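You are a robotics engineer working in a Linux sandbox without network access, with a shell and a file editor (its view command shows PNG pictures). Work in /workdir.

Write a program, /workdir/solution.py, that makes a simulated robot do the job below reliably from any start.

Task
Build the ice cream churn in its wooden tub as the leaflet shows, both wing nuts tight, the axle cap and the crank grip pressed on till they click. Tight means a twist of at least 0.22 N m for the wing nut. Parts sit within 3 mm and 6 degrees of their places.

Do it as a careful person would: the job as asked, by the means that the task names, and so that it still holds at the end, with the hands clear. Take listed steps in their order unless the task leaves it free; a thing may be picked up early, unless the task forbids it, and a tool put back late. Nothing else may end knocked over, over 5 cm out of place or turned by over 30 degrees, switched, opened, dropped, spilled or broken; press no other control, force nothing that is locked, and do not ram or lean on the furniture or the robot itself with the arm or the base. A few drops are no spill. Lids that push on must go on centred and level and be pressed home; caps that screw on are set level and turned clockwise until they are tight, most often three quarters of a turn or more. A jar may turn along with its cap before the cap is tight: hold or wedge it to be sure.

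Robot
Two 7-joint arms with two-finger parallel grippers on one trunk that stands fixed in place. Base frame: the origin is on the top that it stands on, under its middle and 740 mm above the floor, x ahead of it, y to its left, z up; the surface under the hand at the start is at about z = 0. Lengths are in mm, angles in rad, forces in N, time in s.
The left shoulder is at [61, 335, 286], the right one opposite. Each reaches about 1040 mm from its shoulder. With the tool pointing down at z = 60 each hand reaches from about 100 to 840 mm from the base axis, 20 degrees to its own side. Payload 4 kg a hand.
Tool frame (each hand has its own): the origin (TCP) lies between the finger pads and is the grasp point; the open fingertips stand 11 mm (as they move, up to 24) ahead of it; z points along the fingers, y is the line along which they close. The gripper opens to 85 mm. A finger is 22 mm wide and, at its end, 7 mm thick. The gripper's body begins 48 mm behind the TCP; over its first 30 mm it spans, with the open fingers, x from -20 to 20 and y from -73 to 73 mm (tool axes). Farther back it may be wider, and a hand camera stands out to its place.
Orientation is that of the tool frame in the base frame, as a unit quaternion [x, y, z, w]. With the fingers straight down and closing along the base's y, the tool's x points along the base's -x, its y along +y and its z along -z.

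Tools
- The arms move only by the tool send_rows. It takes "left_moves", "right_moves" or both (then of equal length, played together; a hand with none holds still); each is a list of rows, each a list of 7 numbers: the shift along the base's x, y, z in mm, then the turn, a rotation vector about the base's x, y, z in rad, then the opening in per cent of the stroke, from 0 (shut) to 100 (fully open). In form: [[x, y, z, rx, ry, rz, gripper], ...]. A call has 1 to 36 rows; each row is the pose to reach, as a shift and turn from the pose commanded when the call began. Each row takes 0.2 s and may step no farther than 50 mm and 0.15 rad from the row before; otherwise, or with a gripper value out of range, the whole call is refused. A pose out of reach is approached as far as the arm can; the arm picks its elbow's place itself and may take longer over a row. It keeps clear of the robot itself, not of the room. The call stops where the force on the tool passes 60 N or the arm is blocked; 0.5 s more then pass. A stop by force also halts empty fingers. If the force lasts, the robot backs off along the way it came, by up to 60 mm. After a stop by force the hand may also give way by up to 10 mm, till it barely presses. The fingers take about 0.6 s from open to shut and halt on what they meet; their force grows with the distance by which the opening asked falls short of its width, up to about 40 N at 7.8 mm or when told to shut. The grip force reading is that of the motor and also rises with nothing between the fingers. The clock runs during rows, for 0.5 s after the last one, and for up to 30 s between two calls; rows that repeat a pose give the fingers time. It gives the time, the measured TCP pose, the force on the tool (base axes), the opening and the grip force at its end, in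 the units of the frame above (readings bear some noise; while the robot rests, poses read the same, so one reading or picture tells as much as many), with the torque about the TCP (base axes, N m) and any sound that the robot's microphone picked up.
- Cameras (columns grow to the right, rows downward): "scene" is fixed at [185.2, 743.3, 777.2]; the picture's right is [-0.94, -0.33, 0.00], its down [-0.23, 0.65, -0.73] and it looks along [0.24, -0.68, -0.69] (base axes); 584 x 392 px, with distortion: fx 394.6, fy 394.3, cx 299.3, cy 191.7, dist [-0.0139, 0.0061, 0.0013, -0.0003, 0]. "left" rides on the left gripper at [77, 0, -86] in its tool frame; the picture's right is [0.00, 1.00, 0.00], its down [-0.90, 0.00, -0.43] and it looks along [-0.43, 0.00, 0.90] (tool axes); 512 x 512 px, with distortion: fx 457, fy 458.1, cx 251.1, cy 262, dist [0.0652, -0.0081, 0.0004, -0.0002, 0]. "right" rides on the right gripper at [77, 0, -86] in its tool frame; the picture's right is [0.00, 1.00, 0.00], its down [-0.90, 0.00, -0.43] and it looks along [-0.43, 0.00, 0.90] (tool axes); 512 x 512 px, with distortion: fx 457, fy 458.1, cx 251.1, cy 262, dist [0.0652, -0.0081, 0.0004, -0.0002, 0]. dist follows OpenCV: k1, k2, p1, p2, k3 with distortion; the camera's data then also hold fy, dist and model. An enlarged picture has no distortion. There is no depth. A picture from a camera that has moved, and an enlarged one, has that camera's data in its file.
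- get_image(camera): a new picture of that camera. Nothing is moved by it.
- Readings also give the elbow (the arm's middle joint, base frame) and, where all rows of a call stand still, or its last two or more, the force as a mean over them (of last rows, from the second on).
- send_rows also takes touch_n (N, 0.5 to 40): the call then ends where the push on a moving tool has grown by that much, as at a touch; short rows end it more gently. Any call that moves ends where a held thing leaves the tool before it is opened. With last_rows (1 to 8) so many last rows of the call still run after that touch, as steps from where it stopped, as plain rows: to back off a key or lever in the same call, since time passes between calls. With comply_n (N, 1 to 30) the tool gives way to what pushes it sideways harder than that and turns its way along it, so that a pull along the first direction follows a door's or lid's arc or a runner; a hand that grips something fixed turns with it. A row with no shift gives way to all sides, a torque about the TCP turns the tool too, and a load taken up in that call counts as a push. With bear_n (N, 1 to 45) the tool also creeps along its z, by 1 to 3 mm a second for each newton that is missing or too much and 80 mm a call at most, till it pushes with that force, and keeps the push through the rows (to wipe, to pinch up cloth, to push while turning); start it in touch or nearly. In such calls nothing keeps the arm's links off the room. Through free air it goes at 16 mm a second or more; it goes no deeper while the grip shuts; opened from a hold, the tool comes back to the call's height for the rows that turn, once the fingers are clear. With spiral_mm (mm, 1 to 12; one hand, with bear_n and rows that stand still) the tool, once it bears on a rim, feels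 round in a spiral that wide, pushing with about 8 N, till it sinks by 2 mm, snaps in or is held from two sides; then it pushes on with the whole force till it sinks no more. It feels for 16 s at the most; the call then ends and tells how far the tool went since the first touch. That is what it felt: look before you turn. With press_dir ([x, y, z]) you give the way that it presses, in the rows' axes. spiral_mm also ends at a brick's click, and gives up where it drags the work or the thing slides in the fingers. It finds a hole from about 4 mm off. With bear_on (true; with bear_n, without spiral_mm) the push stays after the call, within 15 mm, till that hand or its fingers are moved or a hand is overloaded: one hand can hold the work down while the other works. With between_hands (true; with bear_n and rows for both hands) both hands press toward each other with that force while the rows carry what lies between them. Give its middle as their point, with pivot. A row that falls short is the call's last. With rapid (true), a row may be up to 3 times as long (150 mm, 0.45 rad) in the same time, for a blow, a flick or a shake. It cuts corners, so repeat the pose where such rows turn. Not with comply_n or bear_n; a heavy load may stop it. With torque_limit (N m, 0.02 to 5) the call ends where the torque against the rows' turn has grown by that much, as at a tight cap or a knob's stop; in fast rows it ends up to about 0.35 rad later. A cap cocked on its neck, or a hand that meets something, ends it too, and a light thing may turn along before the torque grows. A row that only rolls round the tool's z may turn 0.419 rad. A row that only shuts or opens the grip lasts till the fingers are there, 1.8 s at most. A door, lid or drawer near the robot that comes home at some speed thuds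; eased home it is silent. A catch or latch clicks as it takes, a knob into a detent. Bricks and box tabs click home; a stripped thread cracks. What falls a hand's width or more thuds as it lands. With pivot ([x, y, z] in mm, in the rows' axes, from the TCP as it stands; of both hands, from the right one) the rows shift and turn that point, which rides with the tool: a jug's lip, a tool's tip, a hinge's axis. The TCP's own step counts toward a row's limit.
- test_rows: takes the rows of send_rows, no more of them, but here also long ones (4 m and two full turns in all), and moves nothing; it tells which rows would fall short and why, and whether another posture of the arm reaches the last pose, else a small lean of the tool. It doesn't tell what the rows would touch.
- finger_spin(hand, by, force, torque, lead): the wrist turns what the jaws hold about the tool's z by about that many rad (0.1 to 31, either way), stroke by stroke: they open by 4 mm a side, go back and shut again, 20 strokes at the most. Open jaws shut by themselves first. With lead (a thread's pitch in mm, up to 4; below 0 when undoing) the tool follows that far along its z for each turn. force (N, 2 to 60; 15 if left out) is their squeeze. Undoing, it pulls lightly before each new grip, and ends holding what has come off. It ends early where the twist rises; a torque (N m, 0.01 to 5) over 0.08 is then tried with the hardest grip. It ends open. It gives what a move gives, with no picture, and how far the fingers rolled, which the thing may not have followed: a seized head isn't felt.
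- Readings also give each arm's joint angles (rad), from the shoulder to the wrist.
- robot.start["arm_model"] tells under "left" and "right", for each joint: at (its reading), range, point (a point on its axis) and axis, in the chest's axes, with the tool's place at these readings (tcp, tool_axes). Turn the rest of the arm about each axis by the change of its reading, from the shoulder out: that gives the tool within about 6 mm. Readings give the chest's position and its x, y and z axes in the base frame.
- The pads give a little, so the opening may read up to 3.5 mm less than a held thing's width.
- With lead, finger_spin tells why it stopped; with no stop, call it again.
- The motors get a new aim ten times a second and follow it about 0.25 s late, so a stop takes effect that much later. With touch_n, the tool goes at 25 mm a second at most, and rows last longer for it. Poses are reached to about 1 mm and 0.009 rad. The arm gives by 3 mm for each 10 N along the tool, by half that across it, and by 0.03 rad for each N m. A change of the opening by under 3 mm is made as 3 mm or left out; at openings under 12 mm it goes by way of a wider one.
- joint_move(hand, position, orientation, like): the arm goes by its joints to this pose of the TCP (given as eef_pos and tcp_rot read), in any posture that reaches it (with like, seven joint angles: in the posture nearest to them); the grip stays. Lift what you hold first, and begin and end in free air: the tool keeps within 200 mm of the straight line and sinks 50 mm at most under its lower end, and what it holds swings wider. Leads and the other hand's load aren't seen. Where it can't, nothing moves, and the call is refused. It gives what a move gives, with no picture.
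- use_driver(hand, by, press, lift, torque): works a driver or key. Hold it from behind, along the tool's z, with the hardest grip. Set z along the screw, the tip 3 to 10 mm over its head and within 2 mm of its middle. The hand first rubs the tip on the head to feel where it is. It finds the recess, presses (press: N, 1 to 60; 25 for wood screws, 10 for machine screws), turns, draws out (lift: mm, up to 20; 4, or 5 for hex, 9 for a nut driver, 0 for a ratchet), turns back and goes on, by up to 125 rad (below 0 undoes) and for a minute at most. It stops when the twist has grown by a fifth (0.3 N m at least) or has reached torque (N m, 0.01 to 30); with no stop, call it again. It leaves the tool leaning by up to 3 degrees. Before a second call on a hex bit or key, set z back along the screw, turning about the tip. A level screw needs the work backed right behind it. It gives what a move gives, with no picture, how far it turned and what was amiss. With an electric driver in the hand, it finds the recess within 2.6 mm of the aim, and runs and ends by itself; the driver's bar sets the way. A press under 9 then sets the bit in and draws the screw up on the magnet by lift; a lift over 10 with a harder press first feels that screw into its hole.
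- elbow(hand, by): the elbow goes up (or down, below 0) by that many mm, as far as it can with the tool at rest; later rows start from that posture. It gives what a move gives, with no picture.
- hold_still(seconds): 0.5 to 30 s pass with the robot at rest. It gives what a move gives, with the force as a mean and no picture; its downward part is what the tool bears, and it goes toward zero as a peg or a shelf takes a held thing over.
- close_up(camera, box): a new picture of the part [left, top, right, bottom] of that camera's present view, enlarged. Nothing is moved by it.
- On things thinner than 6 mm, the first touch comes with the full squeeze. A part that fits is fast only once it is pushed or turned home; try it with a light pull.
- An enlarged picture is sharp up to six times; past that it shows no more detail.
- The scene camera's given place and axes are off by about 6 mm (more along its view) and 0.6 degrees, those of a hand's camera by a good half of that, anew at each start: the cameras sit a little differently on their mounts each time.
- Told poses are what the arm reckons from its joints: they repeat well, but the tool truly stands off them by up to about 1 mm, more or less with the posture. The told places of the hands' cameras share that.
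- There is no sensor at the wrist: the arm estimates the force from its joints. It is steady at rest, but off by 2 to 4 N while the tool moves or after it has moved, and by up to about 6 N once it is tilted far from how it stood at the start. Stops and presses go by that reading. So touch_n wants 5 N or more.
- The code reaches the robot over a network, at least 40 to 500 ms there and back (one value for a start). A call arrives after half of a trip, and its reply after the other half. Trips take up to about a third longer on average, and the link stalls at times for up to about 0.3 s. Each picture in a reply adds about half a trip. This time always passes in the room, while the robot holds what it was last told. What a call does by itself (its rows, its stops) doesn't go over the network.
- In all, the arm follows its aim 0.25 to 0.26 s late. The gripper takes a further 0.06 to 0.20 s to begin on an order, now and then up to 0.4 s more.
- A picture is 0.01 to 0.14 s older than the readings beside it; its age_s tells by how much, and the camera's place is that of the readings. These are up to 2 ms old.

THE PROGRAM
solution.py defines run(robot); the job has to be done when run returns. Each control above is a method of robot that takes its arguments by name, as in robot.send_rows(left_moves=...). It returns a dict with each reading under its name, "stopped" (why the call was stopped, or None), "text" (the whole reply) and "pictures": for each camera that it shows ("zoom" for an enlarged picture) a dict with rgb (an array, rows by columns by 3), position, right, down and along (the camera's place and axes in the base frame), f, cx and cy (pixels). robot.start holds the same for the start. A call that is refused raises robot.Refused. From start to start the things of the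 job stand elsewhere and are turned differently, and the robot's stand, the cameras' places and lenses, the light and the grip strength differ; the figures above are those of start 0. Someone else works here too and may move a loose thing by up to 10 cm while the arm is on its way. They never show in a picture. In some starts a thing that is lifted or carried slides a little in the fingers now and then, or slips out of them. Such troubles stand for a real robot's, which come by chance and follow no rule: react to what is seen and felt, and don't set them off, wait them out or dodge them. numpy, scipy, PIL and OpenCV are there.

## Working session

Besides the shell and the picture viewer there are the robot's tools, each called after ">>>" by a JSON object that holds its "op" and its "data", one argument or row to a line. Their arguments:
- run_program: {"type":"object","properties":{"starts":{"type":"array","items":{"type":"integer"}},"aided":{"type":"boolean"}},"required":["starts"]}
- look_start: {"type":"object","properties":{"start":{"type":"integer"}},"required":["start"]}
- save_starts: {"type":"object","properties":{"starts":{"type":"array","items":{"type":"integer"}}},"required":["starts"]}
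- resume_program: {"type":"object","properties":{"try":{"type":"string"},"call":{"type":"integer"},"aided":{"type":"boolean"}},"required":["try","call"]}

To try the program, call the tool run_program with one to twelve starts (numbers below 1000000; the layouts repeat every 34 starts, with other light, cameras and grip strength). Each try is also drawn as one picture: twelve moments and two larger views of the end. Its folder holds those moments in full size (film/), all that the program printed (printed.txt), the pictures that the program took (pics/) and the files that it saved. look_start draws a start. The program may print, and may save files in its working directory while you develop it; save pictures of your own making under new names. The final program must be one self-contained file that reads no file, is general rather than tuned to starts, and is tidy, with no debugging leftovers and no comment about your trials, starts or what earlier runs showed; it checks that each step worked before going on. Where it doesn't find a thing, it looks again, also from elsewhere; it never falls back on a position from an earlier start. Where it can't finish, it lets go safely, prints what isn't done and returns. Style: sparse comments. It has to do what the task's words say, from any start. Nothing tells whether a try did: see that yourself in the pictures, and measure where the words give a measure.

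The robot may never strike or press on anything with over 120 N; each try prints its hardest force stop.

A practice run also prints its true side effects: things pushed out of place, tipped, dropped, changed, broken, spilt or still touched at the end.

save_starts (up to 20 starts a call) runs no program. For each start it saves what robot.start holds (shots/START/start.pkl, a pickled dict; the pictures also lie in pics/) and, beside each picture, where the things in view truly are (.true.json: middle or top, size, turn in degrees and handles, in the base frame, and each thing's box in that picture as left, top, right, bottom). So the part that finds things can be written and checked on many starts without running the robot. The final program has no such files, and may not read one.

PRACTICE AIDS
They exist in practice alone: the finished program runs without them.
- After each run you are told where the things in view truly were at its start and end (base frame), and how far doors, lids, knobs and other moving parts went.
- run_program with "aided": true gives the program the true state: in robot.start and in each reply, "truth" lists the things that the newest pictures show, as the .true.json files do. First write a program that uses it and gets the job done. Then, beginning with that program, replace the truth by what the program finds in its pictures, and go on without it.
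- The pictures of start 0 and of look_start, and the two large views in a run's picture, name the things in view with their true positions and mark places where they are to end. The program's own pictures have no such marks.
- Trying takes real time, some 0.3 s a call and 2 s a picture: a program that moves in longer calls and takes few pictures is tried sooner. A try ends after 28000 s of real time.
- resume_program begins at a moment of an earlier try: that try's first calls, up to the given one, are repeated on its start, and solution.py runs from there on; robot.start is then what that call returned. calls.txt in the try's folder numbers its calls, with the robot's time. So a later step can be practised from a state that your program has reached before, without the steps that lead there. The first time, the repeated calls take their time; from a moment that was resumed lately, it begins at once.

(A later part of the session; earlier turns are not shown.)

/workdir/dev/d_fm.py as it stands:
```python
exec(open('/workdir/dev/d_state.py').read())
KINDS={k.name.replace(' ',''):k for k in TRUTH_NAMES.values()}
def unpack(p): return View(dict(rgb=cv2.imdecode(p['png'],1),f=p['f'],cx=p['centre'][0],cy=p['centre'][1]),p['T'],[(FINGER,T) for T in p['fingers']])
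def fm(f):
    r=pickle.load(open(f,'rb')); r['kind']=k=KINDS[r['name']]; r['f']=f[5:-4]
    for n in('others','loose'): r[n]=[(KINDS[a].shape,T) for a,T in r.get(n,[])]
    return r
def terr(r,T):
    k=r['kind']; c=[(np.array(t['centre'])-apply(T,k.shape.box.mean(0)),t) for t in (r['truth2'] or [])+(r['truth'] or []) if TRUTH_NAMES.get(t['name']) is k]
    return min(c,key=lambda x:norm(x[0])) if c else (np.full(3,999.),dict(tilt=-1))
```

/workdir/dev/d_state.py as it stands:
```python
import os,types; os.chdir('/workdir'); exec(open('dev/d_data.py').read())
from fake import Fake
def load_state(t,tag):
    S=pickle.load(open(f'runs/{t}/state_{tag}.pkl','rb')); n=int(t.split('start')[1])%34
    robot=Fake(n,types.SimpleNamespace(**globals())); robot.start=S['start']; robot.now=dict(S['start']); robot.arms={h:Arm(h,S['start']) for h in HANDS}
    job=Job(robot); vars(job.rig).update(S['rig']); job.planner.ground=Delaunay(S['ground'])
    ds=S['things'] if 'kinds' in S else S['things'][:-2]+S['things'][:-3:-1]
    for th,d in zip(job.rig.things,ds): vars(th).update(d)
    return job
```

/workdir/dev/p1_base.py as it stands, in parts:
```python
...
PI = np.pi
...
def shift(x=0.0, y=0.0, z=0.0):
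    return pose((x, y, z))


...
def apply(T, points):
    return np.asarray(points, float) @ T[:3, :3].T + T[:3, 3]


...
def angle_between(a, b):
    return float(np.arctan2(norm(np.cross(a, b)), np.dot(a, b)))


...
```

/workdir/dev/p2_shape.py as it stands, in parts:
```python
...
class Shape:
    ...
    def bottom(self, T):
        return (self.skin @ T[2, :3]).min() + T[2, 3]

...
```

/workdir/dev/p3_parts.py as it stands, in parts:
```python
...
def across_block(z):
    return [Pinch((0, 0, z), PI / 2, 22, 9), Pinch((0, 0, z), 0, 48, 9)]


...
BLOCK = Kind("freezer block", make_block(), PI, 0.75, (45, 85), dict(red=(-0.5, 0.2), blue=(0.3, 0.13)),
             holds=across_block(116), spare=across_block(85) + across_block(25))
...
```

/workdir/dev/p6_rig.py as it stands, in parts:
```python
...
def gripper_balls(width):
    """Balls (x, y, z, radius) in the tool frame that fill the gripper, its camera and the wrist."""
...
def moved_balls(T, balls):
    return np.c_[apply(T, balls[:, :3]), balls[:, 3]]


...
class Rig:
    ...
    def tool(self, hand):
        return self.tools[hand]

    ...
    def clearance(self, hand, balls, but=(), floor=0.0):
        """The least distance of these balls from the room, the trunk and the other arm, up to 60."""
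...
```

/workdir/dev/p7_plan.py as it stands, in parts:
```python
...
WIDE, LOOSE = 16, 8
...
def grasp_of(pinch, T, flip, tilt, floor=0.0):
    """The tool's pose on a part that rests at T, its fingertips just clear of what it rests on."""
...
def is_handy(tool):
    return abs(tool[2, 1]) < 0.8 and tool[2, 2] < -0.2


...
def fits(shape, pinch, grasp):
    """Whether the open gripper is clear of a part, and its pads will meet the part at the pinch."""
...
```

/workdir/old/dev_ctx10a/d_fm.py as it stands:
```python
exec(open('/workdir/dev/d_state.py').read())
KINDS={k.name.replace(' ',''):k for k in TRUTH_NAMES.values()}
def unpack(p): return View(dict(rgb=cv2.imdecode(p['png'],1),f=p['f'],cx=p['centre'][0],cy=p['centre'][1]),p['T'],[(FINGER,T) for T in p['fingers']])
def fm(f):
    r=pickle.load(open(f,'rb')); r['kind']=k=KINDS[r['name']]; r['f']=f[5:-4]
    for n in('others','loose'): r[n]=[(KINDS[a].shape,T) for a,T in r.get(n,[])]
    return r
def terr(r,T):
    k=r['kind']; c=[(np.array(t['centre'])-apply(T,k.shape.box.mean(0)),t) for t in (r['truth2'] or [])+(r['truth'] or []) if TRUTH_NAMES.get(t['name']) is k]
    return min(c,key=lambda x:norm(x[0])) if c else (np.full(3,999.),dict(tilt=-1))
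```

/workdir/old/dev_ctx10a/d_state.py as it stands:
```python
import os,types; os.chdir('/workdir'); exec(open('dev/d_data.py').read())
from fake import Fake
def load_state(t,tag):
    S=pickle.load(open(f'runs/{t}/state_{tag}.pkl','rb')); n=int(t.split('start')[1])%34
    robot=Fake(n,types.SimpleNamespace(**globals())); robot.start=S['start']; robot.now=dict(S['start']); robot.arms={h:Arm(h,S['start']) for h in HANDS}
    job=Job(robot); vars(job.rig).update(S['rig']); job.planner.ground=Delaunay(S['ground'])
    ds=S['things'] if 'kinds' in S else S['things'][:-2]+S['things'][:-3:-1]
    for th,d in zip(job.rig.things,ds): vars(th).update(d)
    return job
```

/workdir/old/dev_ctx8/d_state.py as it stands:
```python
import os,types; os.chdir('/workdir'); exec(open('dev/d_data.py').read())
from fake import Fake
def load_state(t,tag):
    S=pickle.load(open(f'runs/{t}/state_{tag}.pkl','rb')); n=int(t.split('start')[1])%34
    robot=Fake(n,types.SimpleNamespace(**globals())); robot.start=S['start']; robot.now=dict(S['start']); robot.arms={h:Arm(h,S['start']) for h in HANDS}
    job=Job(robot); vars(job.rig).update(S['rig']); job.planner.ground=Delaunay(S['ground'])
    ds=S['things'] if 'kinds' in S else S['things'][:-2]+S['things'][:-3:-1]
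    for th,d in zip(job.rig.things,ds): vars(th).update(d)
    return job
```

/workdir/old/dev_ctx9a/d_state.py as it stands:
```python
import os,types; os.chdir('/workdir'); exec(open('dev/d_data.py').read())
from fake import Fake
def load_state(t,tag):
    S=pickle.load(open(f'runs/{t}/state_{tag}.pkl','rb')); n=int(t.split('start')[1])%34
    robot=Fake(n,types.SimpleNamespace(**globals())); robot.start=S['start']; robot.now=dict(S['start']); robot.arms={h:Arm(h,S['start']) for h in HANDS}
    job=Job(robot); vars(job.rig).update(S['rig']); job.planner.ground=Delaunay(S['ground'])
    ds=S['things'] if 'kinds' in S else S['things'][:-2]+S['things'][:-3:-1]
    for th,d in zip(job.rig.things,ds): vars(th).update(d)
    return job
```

```bash
cd /workdir; cat > /tmp/o4.py <<'EOF'
exec(open('/workdir/dev/d_fm.py').read())
for t,f in (('035_start0','fm086'),('035_start33','fm119')):
    job=load_state(t,1); r=fm(f'runs/{t}/{f}.pkl'); rig=job.rig
    part=[p for p in job.scout.parts if p.kind is BLOCK and p.seat is None][0]
    part.T=r['F']; print(t,apply(inv(job.tub.T)@part.T,[(0,0,0),(0,0,131)]).round(), (inv(job.tub.T)@part.T)[:3,0].round(2))
    best=[]
    for z in range(15,120,10):
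      for p in across_block(z):
        for flip in (0,PI):
          for S in BLOCK.turns:
            for tilt in np.arange(-2.6,2.6,0.1):
              for depth in (9,0):
                pp=p._replace(depth=depth)
                g=grasp_of(pp,part.T@S,flip,tilt,part.shape.bottom(part.T)); tool=part.T@S@g
                if is_handy(tool) and fits(BLOCK.shape,pp,g):
                    balls=moved_balls(tool,gripper_balls(p.width+WIDE)); b2=moved_balls(tool@shift(z=-45),gripper_balls(p.width+WIDE))
                    best.append((round(rig.clearance('left',np.r_[balls,b2],[part],-60),1),z,p.width,depth,round(tilt,1),round(np.degrees(angle_between(tool[:3,2],-Z))),apply(inv(job.tub.T),tool[:3,3]).round().tolist()))
    for b in sorted(best,reverse=True)[:16:2]: print(b)
EOF
python3 /tmp/o4.py | sed 's/np.float64//g'; python3 - <<'EOF'
import cv2,numpy as np
cv2.imwrite('/tmp/m.png',cv2.resize(np.vstack([cv2.imread(f)[:512] for f in ('/workdir/runs/035_start0/fm086.jpg','/workdir/runs/035_start33/fm119.jpg')]),None,fx=.7,fy=.7,interpolation=cv2.INTER_AREA))
EOF
```

```text
035_start0 [[-46.  -3.  29.]
 [ 84. -18.  42.]] [-0.13 -0.96  0.23]
((-7.0), 65, 48, 9, (-1.3), 17, [21.0, -8.0, 47.0])
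((-7.0), 65, 48, 0, (-1.3), 17, [23.0, -6.0, 56.0])
((-7.2), 75, 48, 0, (-1.4), 14, [31.0, -7.0, 57.0])
((-7.3), 75, 48, 9, (-1.4), 14, [30.0, -8.0, 48.0])
((-7.5), 105, 48, 0, (0.6), 51, [75.0, -14.0, 52.0])
((-8.1), 85, 48, 0, (-1.5), 13, [38.0, -7.0, 58.0])
((-8.2), 85, 48, 9, (-1.5), 13, [38.0, -9.0, 49.0])
((-9.0), 95, 48, 0, (-1.6), 15, [46.0, -8.0, 59.0])
035_start33 [[ 46.  -9.  27.]
 [-76.  36.  44.]] [0.36 0.88 0.32]
((-2.6), 115, 48, 0, (0.3), 66, [-80.0, 35.0, 50.0])
((-2.6), 115, 48, 0, (0.2), 72, [-81.0, 36.0, 48.0])
((-2.6), 115, 48, 0, (-0.2), 72, [-81.0, 36.0, 48.0])
((-2.6), 115, 48, 0, (-0.3), 66, [-80.0, 35.0, 50.0])
((-3.3), 115, 48, 0, (0.4), 61, [-79.0, 34.0, 52.0])
((-3.3), 95, 48, 0, (1.9), 32, [-36.0, 14.0, 57.0])
((-3.8), 85, 48, 0, (1.8), 28, [-28.0, 11.0, 57.0])
((-4.0), 75, 48, 9, (1.7), 24, [-22.0, 12.0, 48.0])
```

View /tmp/m.png

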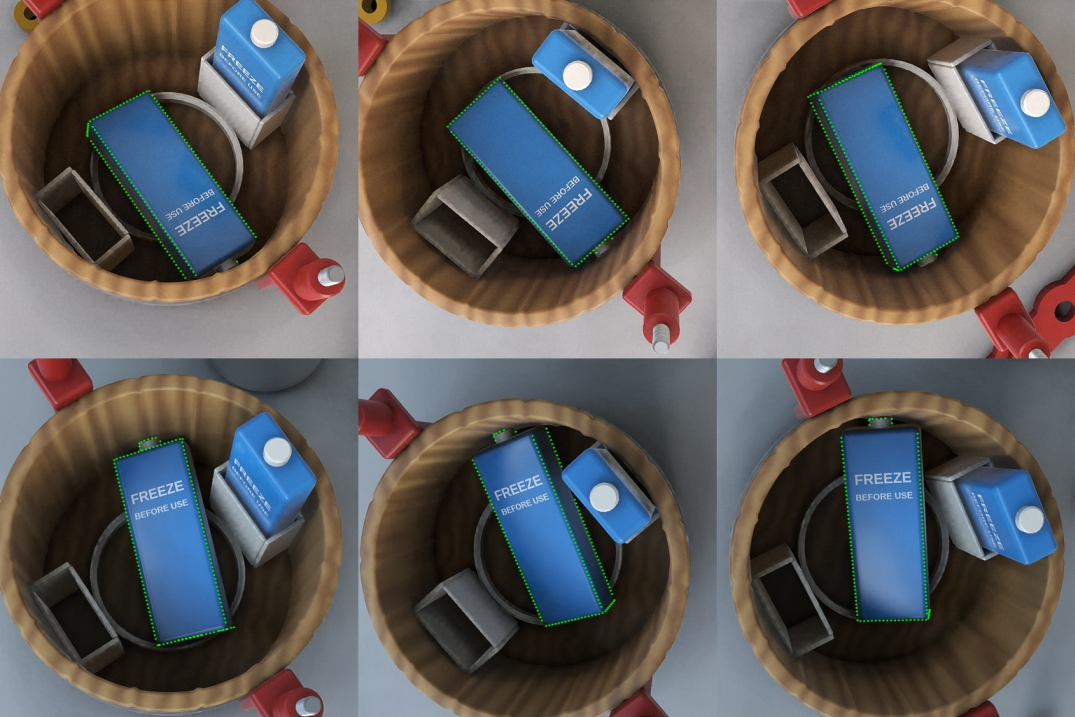

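```bash
cd /workdir; wc -l dev/p*.py; cat dev/p9_job.py
```

```text
   154 dev/p1_base.py
   171 dev/p2_shape.py
   224 dev/p3_parts.py
   403 dev/p4_view.py
    55 dev/p5_arm.py
   306 dev/p6_rig.py
   226 dev/p7_plan.py
   241 dev/p8_scout.py
   569 dev/p9_job.py
  2349 total

# ---------------------------------------------------------------- the job

PECKS = [(0, 0), (0, 0)] + [(1, k * PI / 2) for k in (0, 2, 1, 3)] + [(1.7, k * PI / 4) for k in (1, 5, 3, 7, 0, 4, 2, 6)]
MESHING = [(0.6, 0), (1.4, 0)] + [(1.4, side * a) for a in (0.04, 0.08, 0.12, 0.16) for side in (1, -1)]
PITCH = 1.25
STUD_REACH = 690
PUSH_FITS = (CAP, GRIP)
ROCKING = (-0.38, 0.16, -0.08, 0.025)


class Job:
    def __init__(self, robot):
        self.rig = Rig(robot)
        self.scout, self.planner = Scout(self.rig), Planner(self.rig)
        self.tub = self.scout.tub

    def built(self, kind):
        return next((t for t in self.rig.things if t.kind is kind and t.seat is not None), None)

    # ---- taking and leaving parts

    def approach(self, part, plan):
        """Brings the open fingers round a part, which is measured twice on the way."""
        rig, hand, kind = self.rig, plan.hand, part.kind
        self.scout.calibrate(hand)
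        part.T, opening = plan.start, plan.width + WIDE
        self.planner.shunned.append(part.T @ plan.grasp)
        if opening < rig.width(hand):
            rig.set_fingers(hand, opening)
        rig.opening[hand] = opening
        tool = part.T @ plan.grasp
        others, points, near = rig.scenery(part), apply(part.T, part.shape.sparse), tool @ shift(z=-45)
        looks = [tool @ shift(-x, 0, -z) for z in (110, 85, 60) for x in (45, 20, 0)] + [tool @ shift(-80, 0, -110)]
        looks.sort(key=lambda T: -min(rig.camera_at(hand, T).sees(points, others).mean(), 0.5))
        rig.travel(hand, next((T for T in looks if rig.can_pass(hand, [T, near], 4)), near))
        first = rig.view(hand, part.surroundings(14))
        score, T = locate(first, kind, part.T, part.middle, 12, others, sweep=0.8)
        if score < 0.55 * kind.clarity:
            raise Missed(f"the {part.name} is not where it was")
        part.T = relabel(kind, T, part.T)
        if not self.planner.stance(hand, [part], part.T @ plan.grasp, opening, 40, 15):
            raise Trouble(f"the {part.name} needs another grasp")
        rig.glide(hand, part.T @ plan.grasp @ shift(z=-42))
        rig.check_move(hand)
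        second = rig.view(hand, part.surroundings(8))
        T = refine([first, second], part.shape, part.T, (5, 5, 1, 0, 0, 0.1), 2.0, others)
        if len(second.edges_of(part.shape, T, others)) > 25 and second.score(part.shape, T, others) < 0.35 * kind.clarity:
            raise Missed(f"the {part.name} is not where it was")
        part.T = shift(z=part.T[2, 3] - T[2, 3]) @ T
        rig.glide(hand, part.T @ plan.grasp, pace=6, touch_n=12)
        if rig.now["stopped"]:
            raise Missed(f"the fingers met something at the {part.name}")

    def pick(self, part, plan):
        rig, hand = self.rig, plan.hand
        self.approach(part, plan)
        hold = inv(rig.tool(hand)) @ part.T
        hold[1, 3] = inv(plan.grasp)[1, 3]
        rig.set_fingers(hand, 0)
        if not max(1.5, plan.width - 6) < rig.width(hand) < plan.width + 4:
            raise Missed(f"the fingers missed the {part.name}")
        rig.held, rig.hold, rig.squeezed = part, hold, rig.width(hand)
        self.planner.shunned.pop()
        rig.lift_clear(hand)
        self.measure_hold()

    def measure_hold(self):
        """Measures how the held part sits in the fingers, where it may have slid or swung."""
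        rig, part = self.rig, self.rig.held
        points = apply(rig.load, part.shape.sparse)
        view = rig.view(rig.hand, np.r_[points - 6, points + 6])
        frame = rig.tool(rig.hand) @ shift(z=finger_tip(rig.width(rig.hand)) - 4)
        score, T = fit_hold(view, part.shape, rig.load, frame)
        if score < 0.3 * part.kind.clarity:
            raise Unclear(f"it is not clear how the {part.name} sits in the fingers")
        rig.hold = inv(rig.tool(rig.hand)) @ T

    def lower(self, T, pace):
        """Lowers the held part to T unless it meets something, and tells how far above T it is."""
        rig = self.rig
        rig.glide(rig.hand, T @ inv(rig.hold), pace=pace, touch_n=7)
        return rig.load[2, 3] - T[2, 3]

    def release(self):
        rig = self.rig
        rig.held.T, rig.held = rig.load, None
        self.back_off()

    def back_off(self):
        rig, hand = self.rig, self.rig.hand
        rig.set_fingers(hand, max(rig.opening[hand], min(rig.width(hand) + LOOSE, STROKE)))
        rig.glide(hand, rig.tool(hand) @ shift(z=-24), pace=10)

    def put_down(self, goals):
        """Leaves the held part on the table in one of these poses, the first if it can."""
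        rig, hand, part = self.rig, self.rig.hand, self.rig.held
        stances = [(self.planner.stance(hand, [part], T @ inv(rig.hold), rig.width(hand) + LOOSE, 24, 30), T) for T in goals]
        costs = [(stance[0] + (T is not goals[0]), T) for stance, T in stances if stance]
        if not costs:
            raise Trouble(f"there is no place for the {part.name}")
        goal = min(costs, key=lambda option: option[0])[1]
        rig.travel(hand, shift(z=30) @ goal @ inv(rig.hold))
        with contextlib.suppress(Unclear):
            self.measure_hold()
        if self.lower(shift(z=6) @ goal, 5) < 15:
            self.lower(shift(z=-2) @ goal, 1.5)
        self.release()
        part.T = goal
        rig.lift_clear(hand)

    def set_aside(self):
        """Leaves the held part anywhere: upright if that can be done, else as it hangs."""
        rig, part = self.rig, self.rig.held
        rig.lift_clear(rig.hand)
        spots = self.planner.spots(part)
        hanging = part.shape.grounded(pose(rot=rig.load[:3, :3]))
        for rest in (np.eye(4), hanging):
            goals = [T for spot in spots for T in self.planner.placings(part, spot, rest, 2 * PI)]
            if any(self.planner.stance(rig.hand, [part], T @ inv(rig.hold), rig.width(rig.hand) + LOOSE, 24, 30) for T in goals):
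                break
        self.put_down(goals)

    def shove(self, part):
        """Pushes a part out of a place where the fingers can't take it."""
        rig, (hand, start, end) = self.rig, self.planner.to_shove(part)
        rig.set_fingers(hand, 0)
        rig.travel(hand, start @ shift(z=-45))
        rig.glide(hand, start, pace=6, touch_n=12)
        if not rig.now["stopped"]:
            rig.glide(hand, end, pace=5, touch_n=9)
            part.T = pose(0.8 * (rig.tool(hand) - start)[:3, 3] * (1, 1, 0)) @ part.T
        self.recover()

    # ---- putting parts in

    def seat_by(self, step, mouth):
        """Where a part belongs, going by one of its mouths."""
        hosts = mouth.host, next((m.host for m in step.mouths if m.keyed), TUB)
        seat, keyed = (host.T @ inv(host.seat) @ step.seat for host in map(self.built, hosts))
        return seat @ turn(Z * yaw_of(inv(seat) @ keyed))

    def entry(self, step, mouth, spin, rise=0.0):
        """The pose of a part as it comes to a mouth, or some way before that."""
        return self.seat_by(step, mouth) @ shift(z=mouth.entry - step.seat[2, 3] + rise) @ spin

    def feature(self, step, mouth):
        """The host of a mouth, the mouth's middle, and the piece of the host that shows where it is."""
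        host = self.built(mouth.host)
        middle = apply(inv(host.seat), (*step.seat[:2, 3], mouth.height))
        return host, apply(host.T, middle), host.shape.near(middle, mouth.size or 130)

    def lookout(self, step, spin):
        """A tool pose near the seat from which the mouth shows past the held part, and its height over the mouth."""
        rig, hand, first = self.rig, self.rig.hand, step.mouths[0]
        host, _, piece = self.feature(step, next((m for m in step.mouths if m.size), first))
        points = apply(host.T, piece.edges[::len(piece.edges) // 40 + 1, :3])
        best = -np.inf, None, None
        for rise, x, y in itertools.product((22, 12, 35, 55, 85, 120, 150), (55, 30, 0, -40), (0, 45, -45)):
            over = self.entry(step, first, spin, rise) @ inv(rig.hold)
            look = over @ shift(-x, y)
            merit = -0.002 * (2 * abs(rise - 22) + abs(x - 55) + abs(y))
            if merit + 1 > best[0]:
                merit += rig.camera_at(hand, look).sees(points, [(rig.held.shape, look @ rig.hold), *rig.scenery(host)]).mean()
                if merit > best[0] and rig.can_pass(hand, [look, over], 6):
                    best = merit, look, rise
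        if best[1] is None:
            raise Trouble("there is no room over the seat")
        return best[1:]

    def track_churn(self):
        """Brings the churn's pose up to date from where the hand is."""
        if not self.scout.track(self.rig.view(self.rig.hand), 0.35, 0.01 if self.built(BRIDGE) else 0.001):
            raise Trouble("the tub is not where it was")

    def aim(self, step, spin):
        """Brings the held part over its seat, and measures on the way where the mouths are."""
        rig, hand = self.rig, self.rig.hand
        look, rise = self.lookout(step, spin)
        rig.travel(hand, look)
        self.measure_hold()
        self.track_churn()
        for mouth in step.mouths:
            if mouth.size:
                host, middle, piece = self.feature(step, mouth)
                view = rig.view(hand, middle + (mouth.size + 5) * np.r_[np.eye(3), -np.eye(3)])
                yaws = np.linspace(-0.8, 0.7, 16) if mouth.keyed or mouth.host is PADDLE else [0]
                score, T = pinpoint(view, piece, host.T, middle, yaws, rig.in_sight(host))
                if score > 0.25:
                    host.T = T
        rig.glide(hand, self.entry(step, step.mouths[0], spin, rise) @ inv(rig.hold))
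        rig.check_move(hand)
        self.measure_hold()

    def enter(self, step, mouth, spin):
        """Lowers the held part into a mouth; where it meets the rim, it tries again a little aside."""
        rig, hand = self.rig, self.rig.hand
        entry = self.entry(step, mouth, spin)
        if rig.load[2, 3] > entry[2, 3] + 7 and not any(self.lower(entry @ shift(z=4), 5) < 2.5 for _ in range(3)):
            raise Trouble("something is in the way")
        if mouth.play:
            asides = [pose(mouth.play * r * way(yaw_of(rig.tool(hand)) + a)) for r, a in PECKS]
        else:
            outward = self.built(BRIDGE).T[:3, 0]
            asides = [pose(out * outward) @ about(entry[:3, 3], Z * a) for out, a in MESHING]
        if rig.held.kind is BUSH and mouth.host is BRIDGE:
            twist = about(entry[:3, 3], Z * 0.7 * np.sign(rig.joints(hand)[6] * rig.arms[hand].signs[6]))
            asides[2:] = [aside @ twist for aside in asides[:10]]
        for k, aside in enumerate(asides):
            if k:
                rig.glide(hand, aside @ entry @ shift(z=3) @ inv(rig.hold), pace=2)
            if self.lower(aside @ entry @ shift(z=-4.5), 1.5) < 2:
                return
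        raise Trouble(f"the {rig.held.name} does not go in")

    def settle(self, step):
        """Lowers the held part the rest of the way, easing it to and fro if it sticks."""
        rig = self.rig
        _, _, axis, at = self.seat_by(step, step.mouths[-1])[:3].T
        seat = pose(axis * (at[2] - rig.load[2, 3])) @ rig.load
        short = 5.0 if step.kind in PUSH_FITS else 2.5
        for k, (r, a) in enumerate(PECKS[:6]):
            if k:
                rig.glide(rig.hand, shift(z=2) @ rig.tool(rig.hand))
            twist = turn(Z * 0.15 * (k % 2) * (step.kind.period == 0))
            if self.lower(shift(z=-1.5) @ pose(0.7 * r * way(a)) @ seat @ twist, 3) < 1.5 + short:
                return
        if rig.load[2, 3] > at[2] + short + 3:
            raise Trouble(f"the {rig.held.name} does not go home")

    def line_up(self, step, spin):
        """Centres the held part on the bridge and turns it, with what is geared to it, into line."""
        rig, bridge = self.rig, self.built(BRIDGE)
        seat = bridge.T @ inv(bridge.seat) @ step.seat @ spin
        aside = np.clip((seat - rig.load)[:2, 3], -1.5, 1.5)
        turned = about(rig.load[:3, 3], Z * yaw_of(inv(rig.load) @ seat))
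        rig.glide(rig.hand, shift(*aside, 0.8) @ turned @ rig.tool(rig.hand))

    def insert(self, step, spin):
        rig = self.rig
        for tries_left in (2, 1, 0):
            try:
                self.aim(step, spin)
                rig.heard = ""
                for mouth in step.mouths:
                    self.enter(step, mouth, spin)
                if step.kind is NUT:
                    return self.start_thread()
                self.settle(step)
                if step.kind in (SMALL_GEAR, LARGE_GEAR, CRANK):
                    self.line_up(step, spin)
                return
            except Trouble as trouble:
                if not (tries_left and rig.held):
                    raise
                report(trouble)
                rig.lift_clear(rig.hand)
                self.scout.measure_tub()

    def measure(self, part, yaws=(0,)):
        """The score of a part close before the hand, whose pose is brought up to date."""
        view, others = self.rig.view(self.rig.hand, part.surroundings(6)), self.rig.scenery(part)
        T = max((part.T @ turn(Z * yaw) for yaw in yaws), key=lambda T: view.score(part.shape, T, others, slack=1.0))
        part.T = refine([view], part.shape, T, (1.5, 1.5, 1, 0.02, 0.02, 0.1), 3.0, others)
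        return view.score(part.shape, part.T, others)

    def inspect(self, part, step):
        """Checks that a part that was let go sits in its seat, and counts it as built in."""
        seat, sag = self.seat_by(step, step.mouths[-1]), SAG if part.kind is CRANK else np.eye(4)
        part.T, part.seat = part.T @ sag, None
        if self.measure(part) < 0.3 * part.kind.clarity:
            raise Lost(f"the {part.name} is not in its seat")
        miss, pushed = inv(seat) @ part.T @ inv(sag), part.kind in PUSH_FITS
        if norm(miss[:2, 3]) > 4 or miss[2, 3] > (9 if pushed else 4) or lean_of(miss) > 0.1:
            raise Trouble(f"the {part.name} does not sit right")
        part.seat = step.seat
        part.T = relabel(part.kind, seat @ flat(*miss[:2, 3] * pushed, yaw_of(miss)), self.tub.T @ step.seat) @ sag

    # ---- wing nuts

    def stroke_start(self, at, hold):
        """The heading of a nut from which the wrist best makes a clockwise half turn."""
        def strain(yaw):
            ends = [self.rig.arms[self.rig.hand].solve(pose(at) @ turn(Z * (yaw - a)) @ inv(hold)) for a in (0, PI / 2, PI)]
            return np.inf if any(q is None for q in ends) else max(abs(q[6]) for q in ends)

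        return min(np.arange(0, 2 * PI, 0.1), key=strain)

    def start_thread(self):
        """Sets the held nut on its stud, gives it half a turn and tries it with a light pull."""
        rig, hand = self.rig, self.rig.hand
        self.lower(shift(z=-3) @ rig.load, 1)
        rig.roll(hand, -PI, 0.16, -PITCH / 2, torque_limit=0.6)
        before, height = rig.push(hand), rig.load[2, 3]
        rig.glide(hand, shift(z=4) @ rig.tool(hand), pace=0.8, touch_n=7)
        if not rig.now["stopped"] and before - rig.push(hand) < 5:
            raise Trouble("the wing nut did not take the thread")
        rig.glide(hand, shift(z=height - rig.load[2, 3]) @ rig.tool(hand))

    def feels_tight(self, slack):
        """Turns on in small steps, and tells whether the twist comes to about twice what is asked."""
        rig, twists = self.rig, []
        while len(twists) < 10:
            twists.append(rig.twist(rig.hand) - slack)
            recent = np.mean(twists[-3:])
            if twists[-1] > 0.75 or (len(twists) >= 3 and recent > 0.48):
                return True
            if len(twists) >= 4 and recent < 0.15:
                break
            rig.roll(rig.hand, -0.1, 0.06)
        return False

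    def tighten(self, nut):
        """Runs a nut down by half turns. The fingers hold its hub, and their edges drive its wings."""
        rig, hand, down = self.rig, self.rig.hand, nut.seat[2, 3]
        grasp = grasp_of(NUT.holds[0], np.eye(4), 0, 0)
        start, idle = self.stroke_start(nut.T[:3, 3], inv(grasp)), []
        rig.set_fingers(hand, 48)
        if norm(rig.tool(hand)[:3, 3] - apply(nut.T, grasp[:3, 3])) > 10:
            rig.travel(hand, flat(*nut.T[:2, 3], start, nut.T[2, 3] + 24) @ grasp)
        for _ in range(22):
            rig.roll(hand, wrap(start - yaw_of(rig.tool(hand) @ inv(grasp)) - 2.1) + 2.1, 0.4)
            idle.append(rig.twist(hand))
            if self.measure(nut) < 0.4 * NUT.clarity:
                nut.seat = None
                raise Lost("the wing nut is not on its stud")
            early = wrap(yaw_of(nut.T) - start + 1.1, PI) - 1.1
            nut.T = flat(*nut.T[:2, 3], start + early, max(nut.T[2, 3], down))
            rig.glide(hand, nut.T @ grasp, pace=5, touch_n=12)
            rig.set_fingers(hand, 0)
            hold = inv(rig.tool(hand)) @ nut.T
            rig.roll(hand, -PI - early, 0.16, -PITCH / 2, torque_limit=0.5)
            resists = rig.now["stopped"] or rig.twist(hand) - np.median(idle) > 0.3
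            tight = resists and nut.T[2, 3] < down + 2.5 and self.feels_tight(np.median(idle))
            nut.T = rig.tool(hand) @ hold
            rig.set_fingers(hand, 48)
            if tight:
                return self.back_off()
        raise Trouble("the wing nut does not come tight")

    # ---- push fits

    def hover(self, part, places, yaws=np.arange(24) * PI / 12, along=()):
        """Takes open fingers to just over a built-in part that is to go through these places, and gives the grasp."""
        hand, grasp = self.planner.steady(part, places, yaws, along)
        self.scout.calibrate(hand)
        self.rig.set_fingers(hand, part.kind.holds[0].width + WIDE)
        self.rig.travel(hand, pose(places[0]) @ grasp @ shift(z=-30))
        self.track_churn()
        return grasp

    def press(self, part):
        """Presses a part on with the shut fingertips, harder and harder till it clicks."""
        rig, hand, axis = self.rig, self.rig.hand, part.T[:3, 2]
        if rig.clicked:
            return
        tool = pose(apply(part.T, Z * part.shape.box[1, 2]), rig.tool(hand)[:3, :3]) @ shift(z=-finger_tip(0))
        rig.glide(hand, pose(14 * axis) @ tool)
        rig.set_fingers(hand, 0)
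        idle, depth = rig.push(hand), 0.0
        rig.glide(hand, pose(-3 * axis) @ tool, pace=2, touch_n=7)
        while not rig.clicked and rig.push(hand) - idle < 49 and depth < 30 and rig.tool(hand)[2, 3] > tool[2, 3] - 7:
            rig.rows(hand, np.outer((-1, -2), (*axis, 0, 0, 0)))
            depth += 2
        rig.rows(hand, np.outer(np.linspace(0, depth + 12, 6)[1:], (*axis, 0, 0, 0)))
        if not rig.clicked:
            raise Trouble(f"the {part.name} did not click")

    def crank_stroke(self, angles):
        """Pushes the grip through these angles round the axle. It is stiff on its pin, so the fingers stay loose."""
        rig, crank, grip = self.rig, self.built(CRANK), self.built(GRIP)

        def places():
            return np.array([apply(about(crank.T[:3, 3], Z * a) @ crank.T, (62, 0, 7)) for a in angles])

        middle = yaw_of(crank.T) + (min(angles) + max(angles)) / 2
        grasp = self.hover(grip, places()[::3], (middle, middle + PI), [crank])
        self.measure_crank()
        rig.glide(rig.hand, pose(places()[0]) @ grasp, pace=5, touch_n=12)
        rig.check_move(rig.hand)
        rig.set_fingers(rig.hand, GRIP.holds[0].width + 3)
        rig.rows(rig.hand, np.c_[places() - places()[0], 0 * places()], touch_n=12)
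        reached = apply(rig.tool(rig.hand) @ inv(grasp), (0, 0, 0))
        crank.T = flat(*crank.T[:2, 3], heading(reached - crank.T[:3, 3]), crank.T[2, 3])
        self.back_off()
        self.measure_crank()

    def measure_crank(self):
        crank = self.built(CRANK)
        if self.measure(crank, np.linspace(-0.45, 0.45, 31)) < 0.4 * CRANK.clarity:
            raise Trouble("the crank is not where it should be")
        self.built(GRIP).T = crank.T @ shift(62, 0, 7)

    def crank_forward(self):
        """Turns the crank clockwise till it points outward, and rocks it there to even out the play in the gears."""
        crank, bridge = self.built(CRANK), self.built(BRIDGE)
        crank.T = crank.T @ inv(SAG)
        for _ in range(10):
            angle = wrap(yaw_of(crank.T) - yaw_of(bridge.T) - 2) + 2
            if abs(angle) < 0.04:
                return
            stops = [0, -0.9] if angle > 0.9 else [0, *np.subtract(ROCKING, angle)]
            try:
                self.crank_stroke(np.concatenate([np.linspace(a, b, int(abs(b - a) / 0.1) + 2) for a, b in zip(stops, stops[1:])]))
            except Trouble as trouble:
                report(trouble)
                self.recover()
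                self.scout.measure_tub()
        raise Trouble("the crank does not turn")

    # ---- the whole

    def stud_offset(self):
        """The way from the farther stud to the base of the arm that would screw its nut on."""
        bases = [self.rig.arms[hand].root[:3, 3] for hand in self.planner.screwing_hands()]
        studs = apply(self.tub.T, [step.seat[:3, 3] for step in STEPS if step.kind is NUT])
        return max((min(((base - stud) * (1, 1, 0) for base in bases), key=norm) for stud in studs), key=norm)

    def draw_tub(self, offset):
        """Slides the tub by its rim, no farther than it takes to bring both studs within reach."""
        rig, tub = self.rig, self.tub
        length = min(norm(offset) - STUD_REACH + 12, 40)
        ways = itertools.product((0, 0.3, -0.3, 0.6, -0.6), (0, 0.25, -0.25, 0.5, -0.5), (rig.hand, other(rig.hand)), (0, PI))
        for aside, along, hand, flip in ways:
            pull = pose(length * way(heading(offset) + aside))
            angle = heading(offset) + aside + along - yaw_of(tub.T)
            grasp = grasp_of(Pinch(89 * way(angle) + 104 * Z, angle, 8, 8), tub.T, flip, 0)
            room = rig.clearance(hand, raised(apply(pull @ tub.T, tub.shape.skin[::7]), 0), [tub], -200)
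            stances = [self.planner.stance(hand, [], tub.T @ grasp, 24, 45, 30),
                       self.planner.stance(hand, [tub], pull @ tub.T @ grasp, 24, 24, 30)]
            if room > 3 and all(stances):
                break
        else:
            raise Trouble("the tub is too far away")
        self.scout.calibrate(hand)
        rig.travel(hand, tub.T @ grasp @ shift(z=-110))
        rig.set_fingers(hand, 24)
        rig.glide(hand, tub.T @ grasp, pace=6, touch_n=12)
        if not rig.now["stopped"]:
            rig.set_fingers(hand, 0)
            rig.glide(hand, pull @ rig.tool(hand), pace=3, touch_n=30)
            tub.T = pull @ tub.T
        self.recover()
        self.scout.measure_tub()

    def advance(self, part, step):
        """Makes the next move with a part that is not yet in its seat."""
        rig, seat = self.rig, self.seat_by(step, step.mouths[0])
        plan = self.planner.to_seat(part, part.T, step, seat)
        if plan is None:
            if plan := self.planner.to_stop(part, step, seat):
                self.pick(part, plan)
                self.put_down(plan.goals)
            else:
                self.shove(part)
            if not plan or lean_of(part.T) > 0.01 or part.last_seen is not None:
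                part.forget()
            return
        spin = inv(seat) @ plan.goals[0]
        self.pick(part, plan)
        if part.kind is NUT:
            spin = turn(Z * (self.stroke_start(seat[:3, 3], rig.hold) - yaw_of(seat)))
        self.insert(step, spin)
        if part.kind is NUT:
            part.T, part.seat, rig.held = rig.load, step.seat, None
        else:
            self.release()
            self.inspect(part, step)

    def recover(self):
        """Gets the hand empty and into free air."""
        if self.rig.held:
            self.set_aside()
        else:
            self.back_off()
            self.rig.lift_clear(self.rig.hand)

    def choose(self, step):
        """The part for a step: the one that sits in its seat, or else the handiest of its kind."""
        parts = [part for part in self.scout.parts if part.kind is step.kind]
        seated = [part for part in parts if part.seat is step.seat]
        loose = [part for part in parts if part.seat is None]
        seat = self.seat_by(step, step.mouths[0])
        return seated[0] if seated else min(loose, key=lambda part: self.planner.to_seat(part, part.T, step, seat) is None)

    def guesses(self, step):
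        """Poses in which a part may have come to rest in its seat or on the way down to it."""
        seat, period = self.seat_by(step, step.mouths[0]), step.kind.period
        rises = sorted({0, 3, 6, *(mouth.entry - step.seat[2, 3] for mouth in step.mouths)})
        return [seat @ flat(0, 0, yaw, rise) for rise in rises for yaw in np.arange(0, period or 0.1, PI / 24)]

    def build(self, step):
        """Does one step of the leaflet, and tries again where it fails."""
        part, trouble, searches = self.choose(step), None, 0
        self.scout.memorise()
        for _ in range(16):
            try:
                if trouble:
                    self.recover()
                    trouble = None
                if part.T is None:
                    self.scout.find_again(part, self.guesses(step))
                if part.seat is None:
                    self.advance(part, step)
                elif part.kind in PUSH_FITS:
                    self.hover(part, [part.T[:3, 3]])
                    self.inspect(part, step)
                    self.rig.heard = ""
                if part.seat is not None:
                    if part.kind is NUT:
                        self.tighten(part)
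                    elif part.kind in PUSH_FITS:
                        self.press(part)
                    return self.rig.lift_clear(self.rig.hand)
            except Trouble as error:
                report(trouble := error)
                if isinstance(error, Lost):
                    part.forget()
                if isinstance(error, (Missed, Stuck)):
                    part.mirages.append(part.last_seen)
                if (searches := searches + isinstance(error, (NotFound, Stuck))) > 2:
                    break
        raise Trouble(f"the {part.name} could not be built in")

    def complete(self, steps):
        """Works through a list of steps and turns the crank; a cap that pops off its catch then is pressed again."""
        while steps:
            self.build(steps[0])
            steps.pop(0)
        self.rig.heard = ""
        self.crank_forward()
        if "pop" in self.rig.heard:
            self.build(STEPS[-1])

    def prepare(self):
        self.scout.survey()
        self.planner.ground = Delaunay([thing.middle[:2] for thing in self.scout.parts])
        for _ in range(2):
            if norm(self.stud_offset()) > STUD_REACH:
                self.draw_tub(self.stud_offset())

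    def let_go(self):
        """Lowers what is still held onto whatever is under it."""
        if self.rig.held:
            self.lower(shift(z=-300) @ self.rig.load, 9)
            self.release()

    def stand_back(self):
        for action in (self.recover, self.let_go, lambda: self.rig.fold(self.rig.hand)):
            try:
                action()
            except Trouble as trouble:
                report(trouble)


def report(trouble):
    print(f"Trouble: {trouble}.")


def run(robot):
    job, left = Job(robot), list(STEPS)
    try:
        job.prepare()
        job.complete(left)
    except Trouble as trouble:
        report(trouble)
    finally:
        job.stand_back()
    print("Not done: " + ", ".join(step.kind.name for step in left) if left else "The churn is built.")
```

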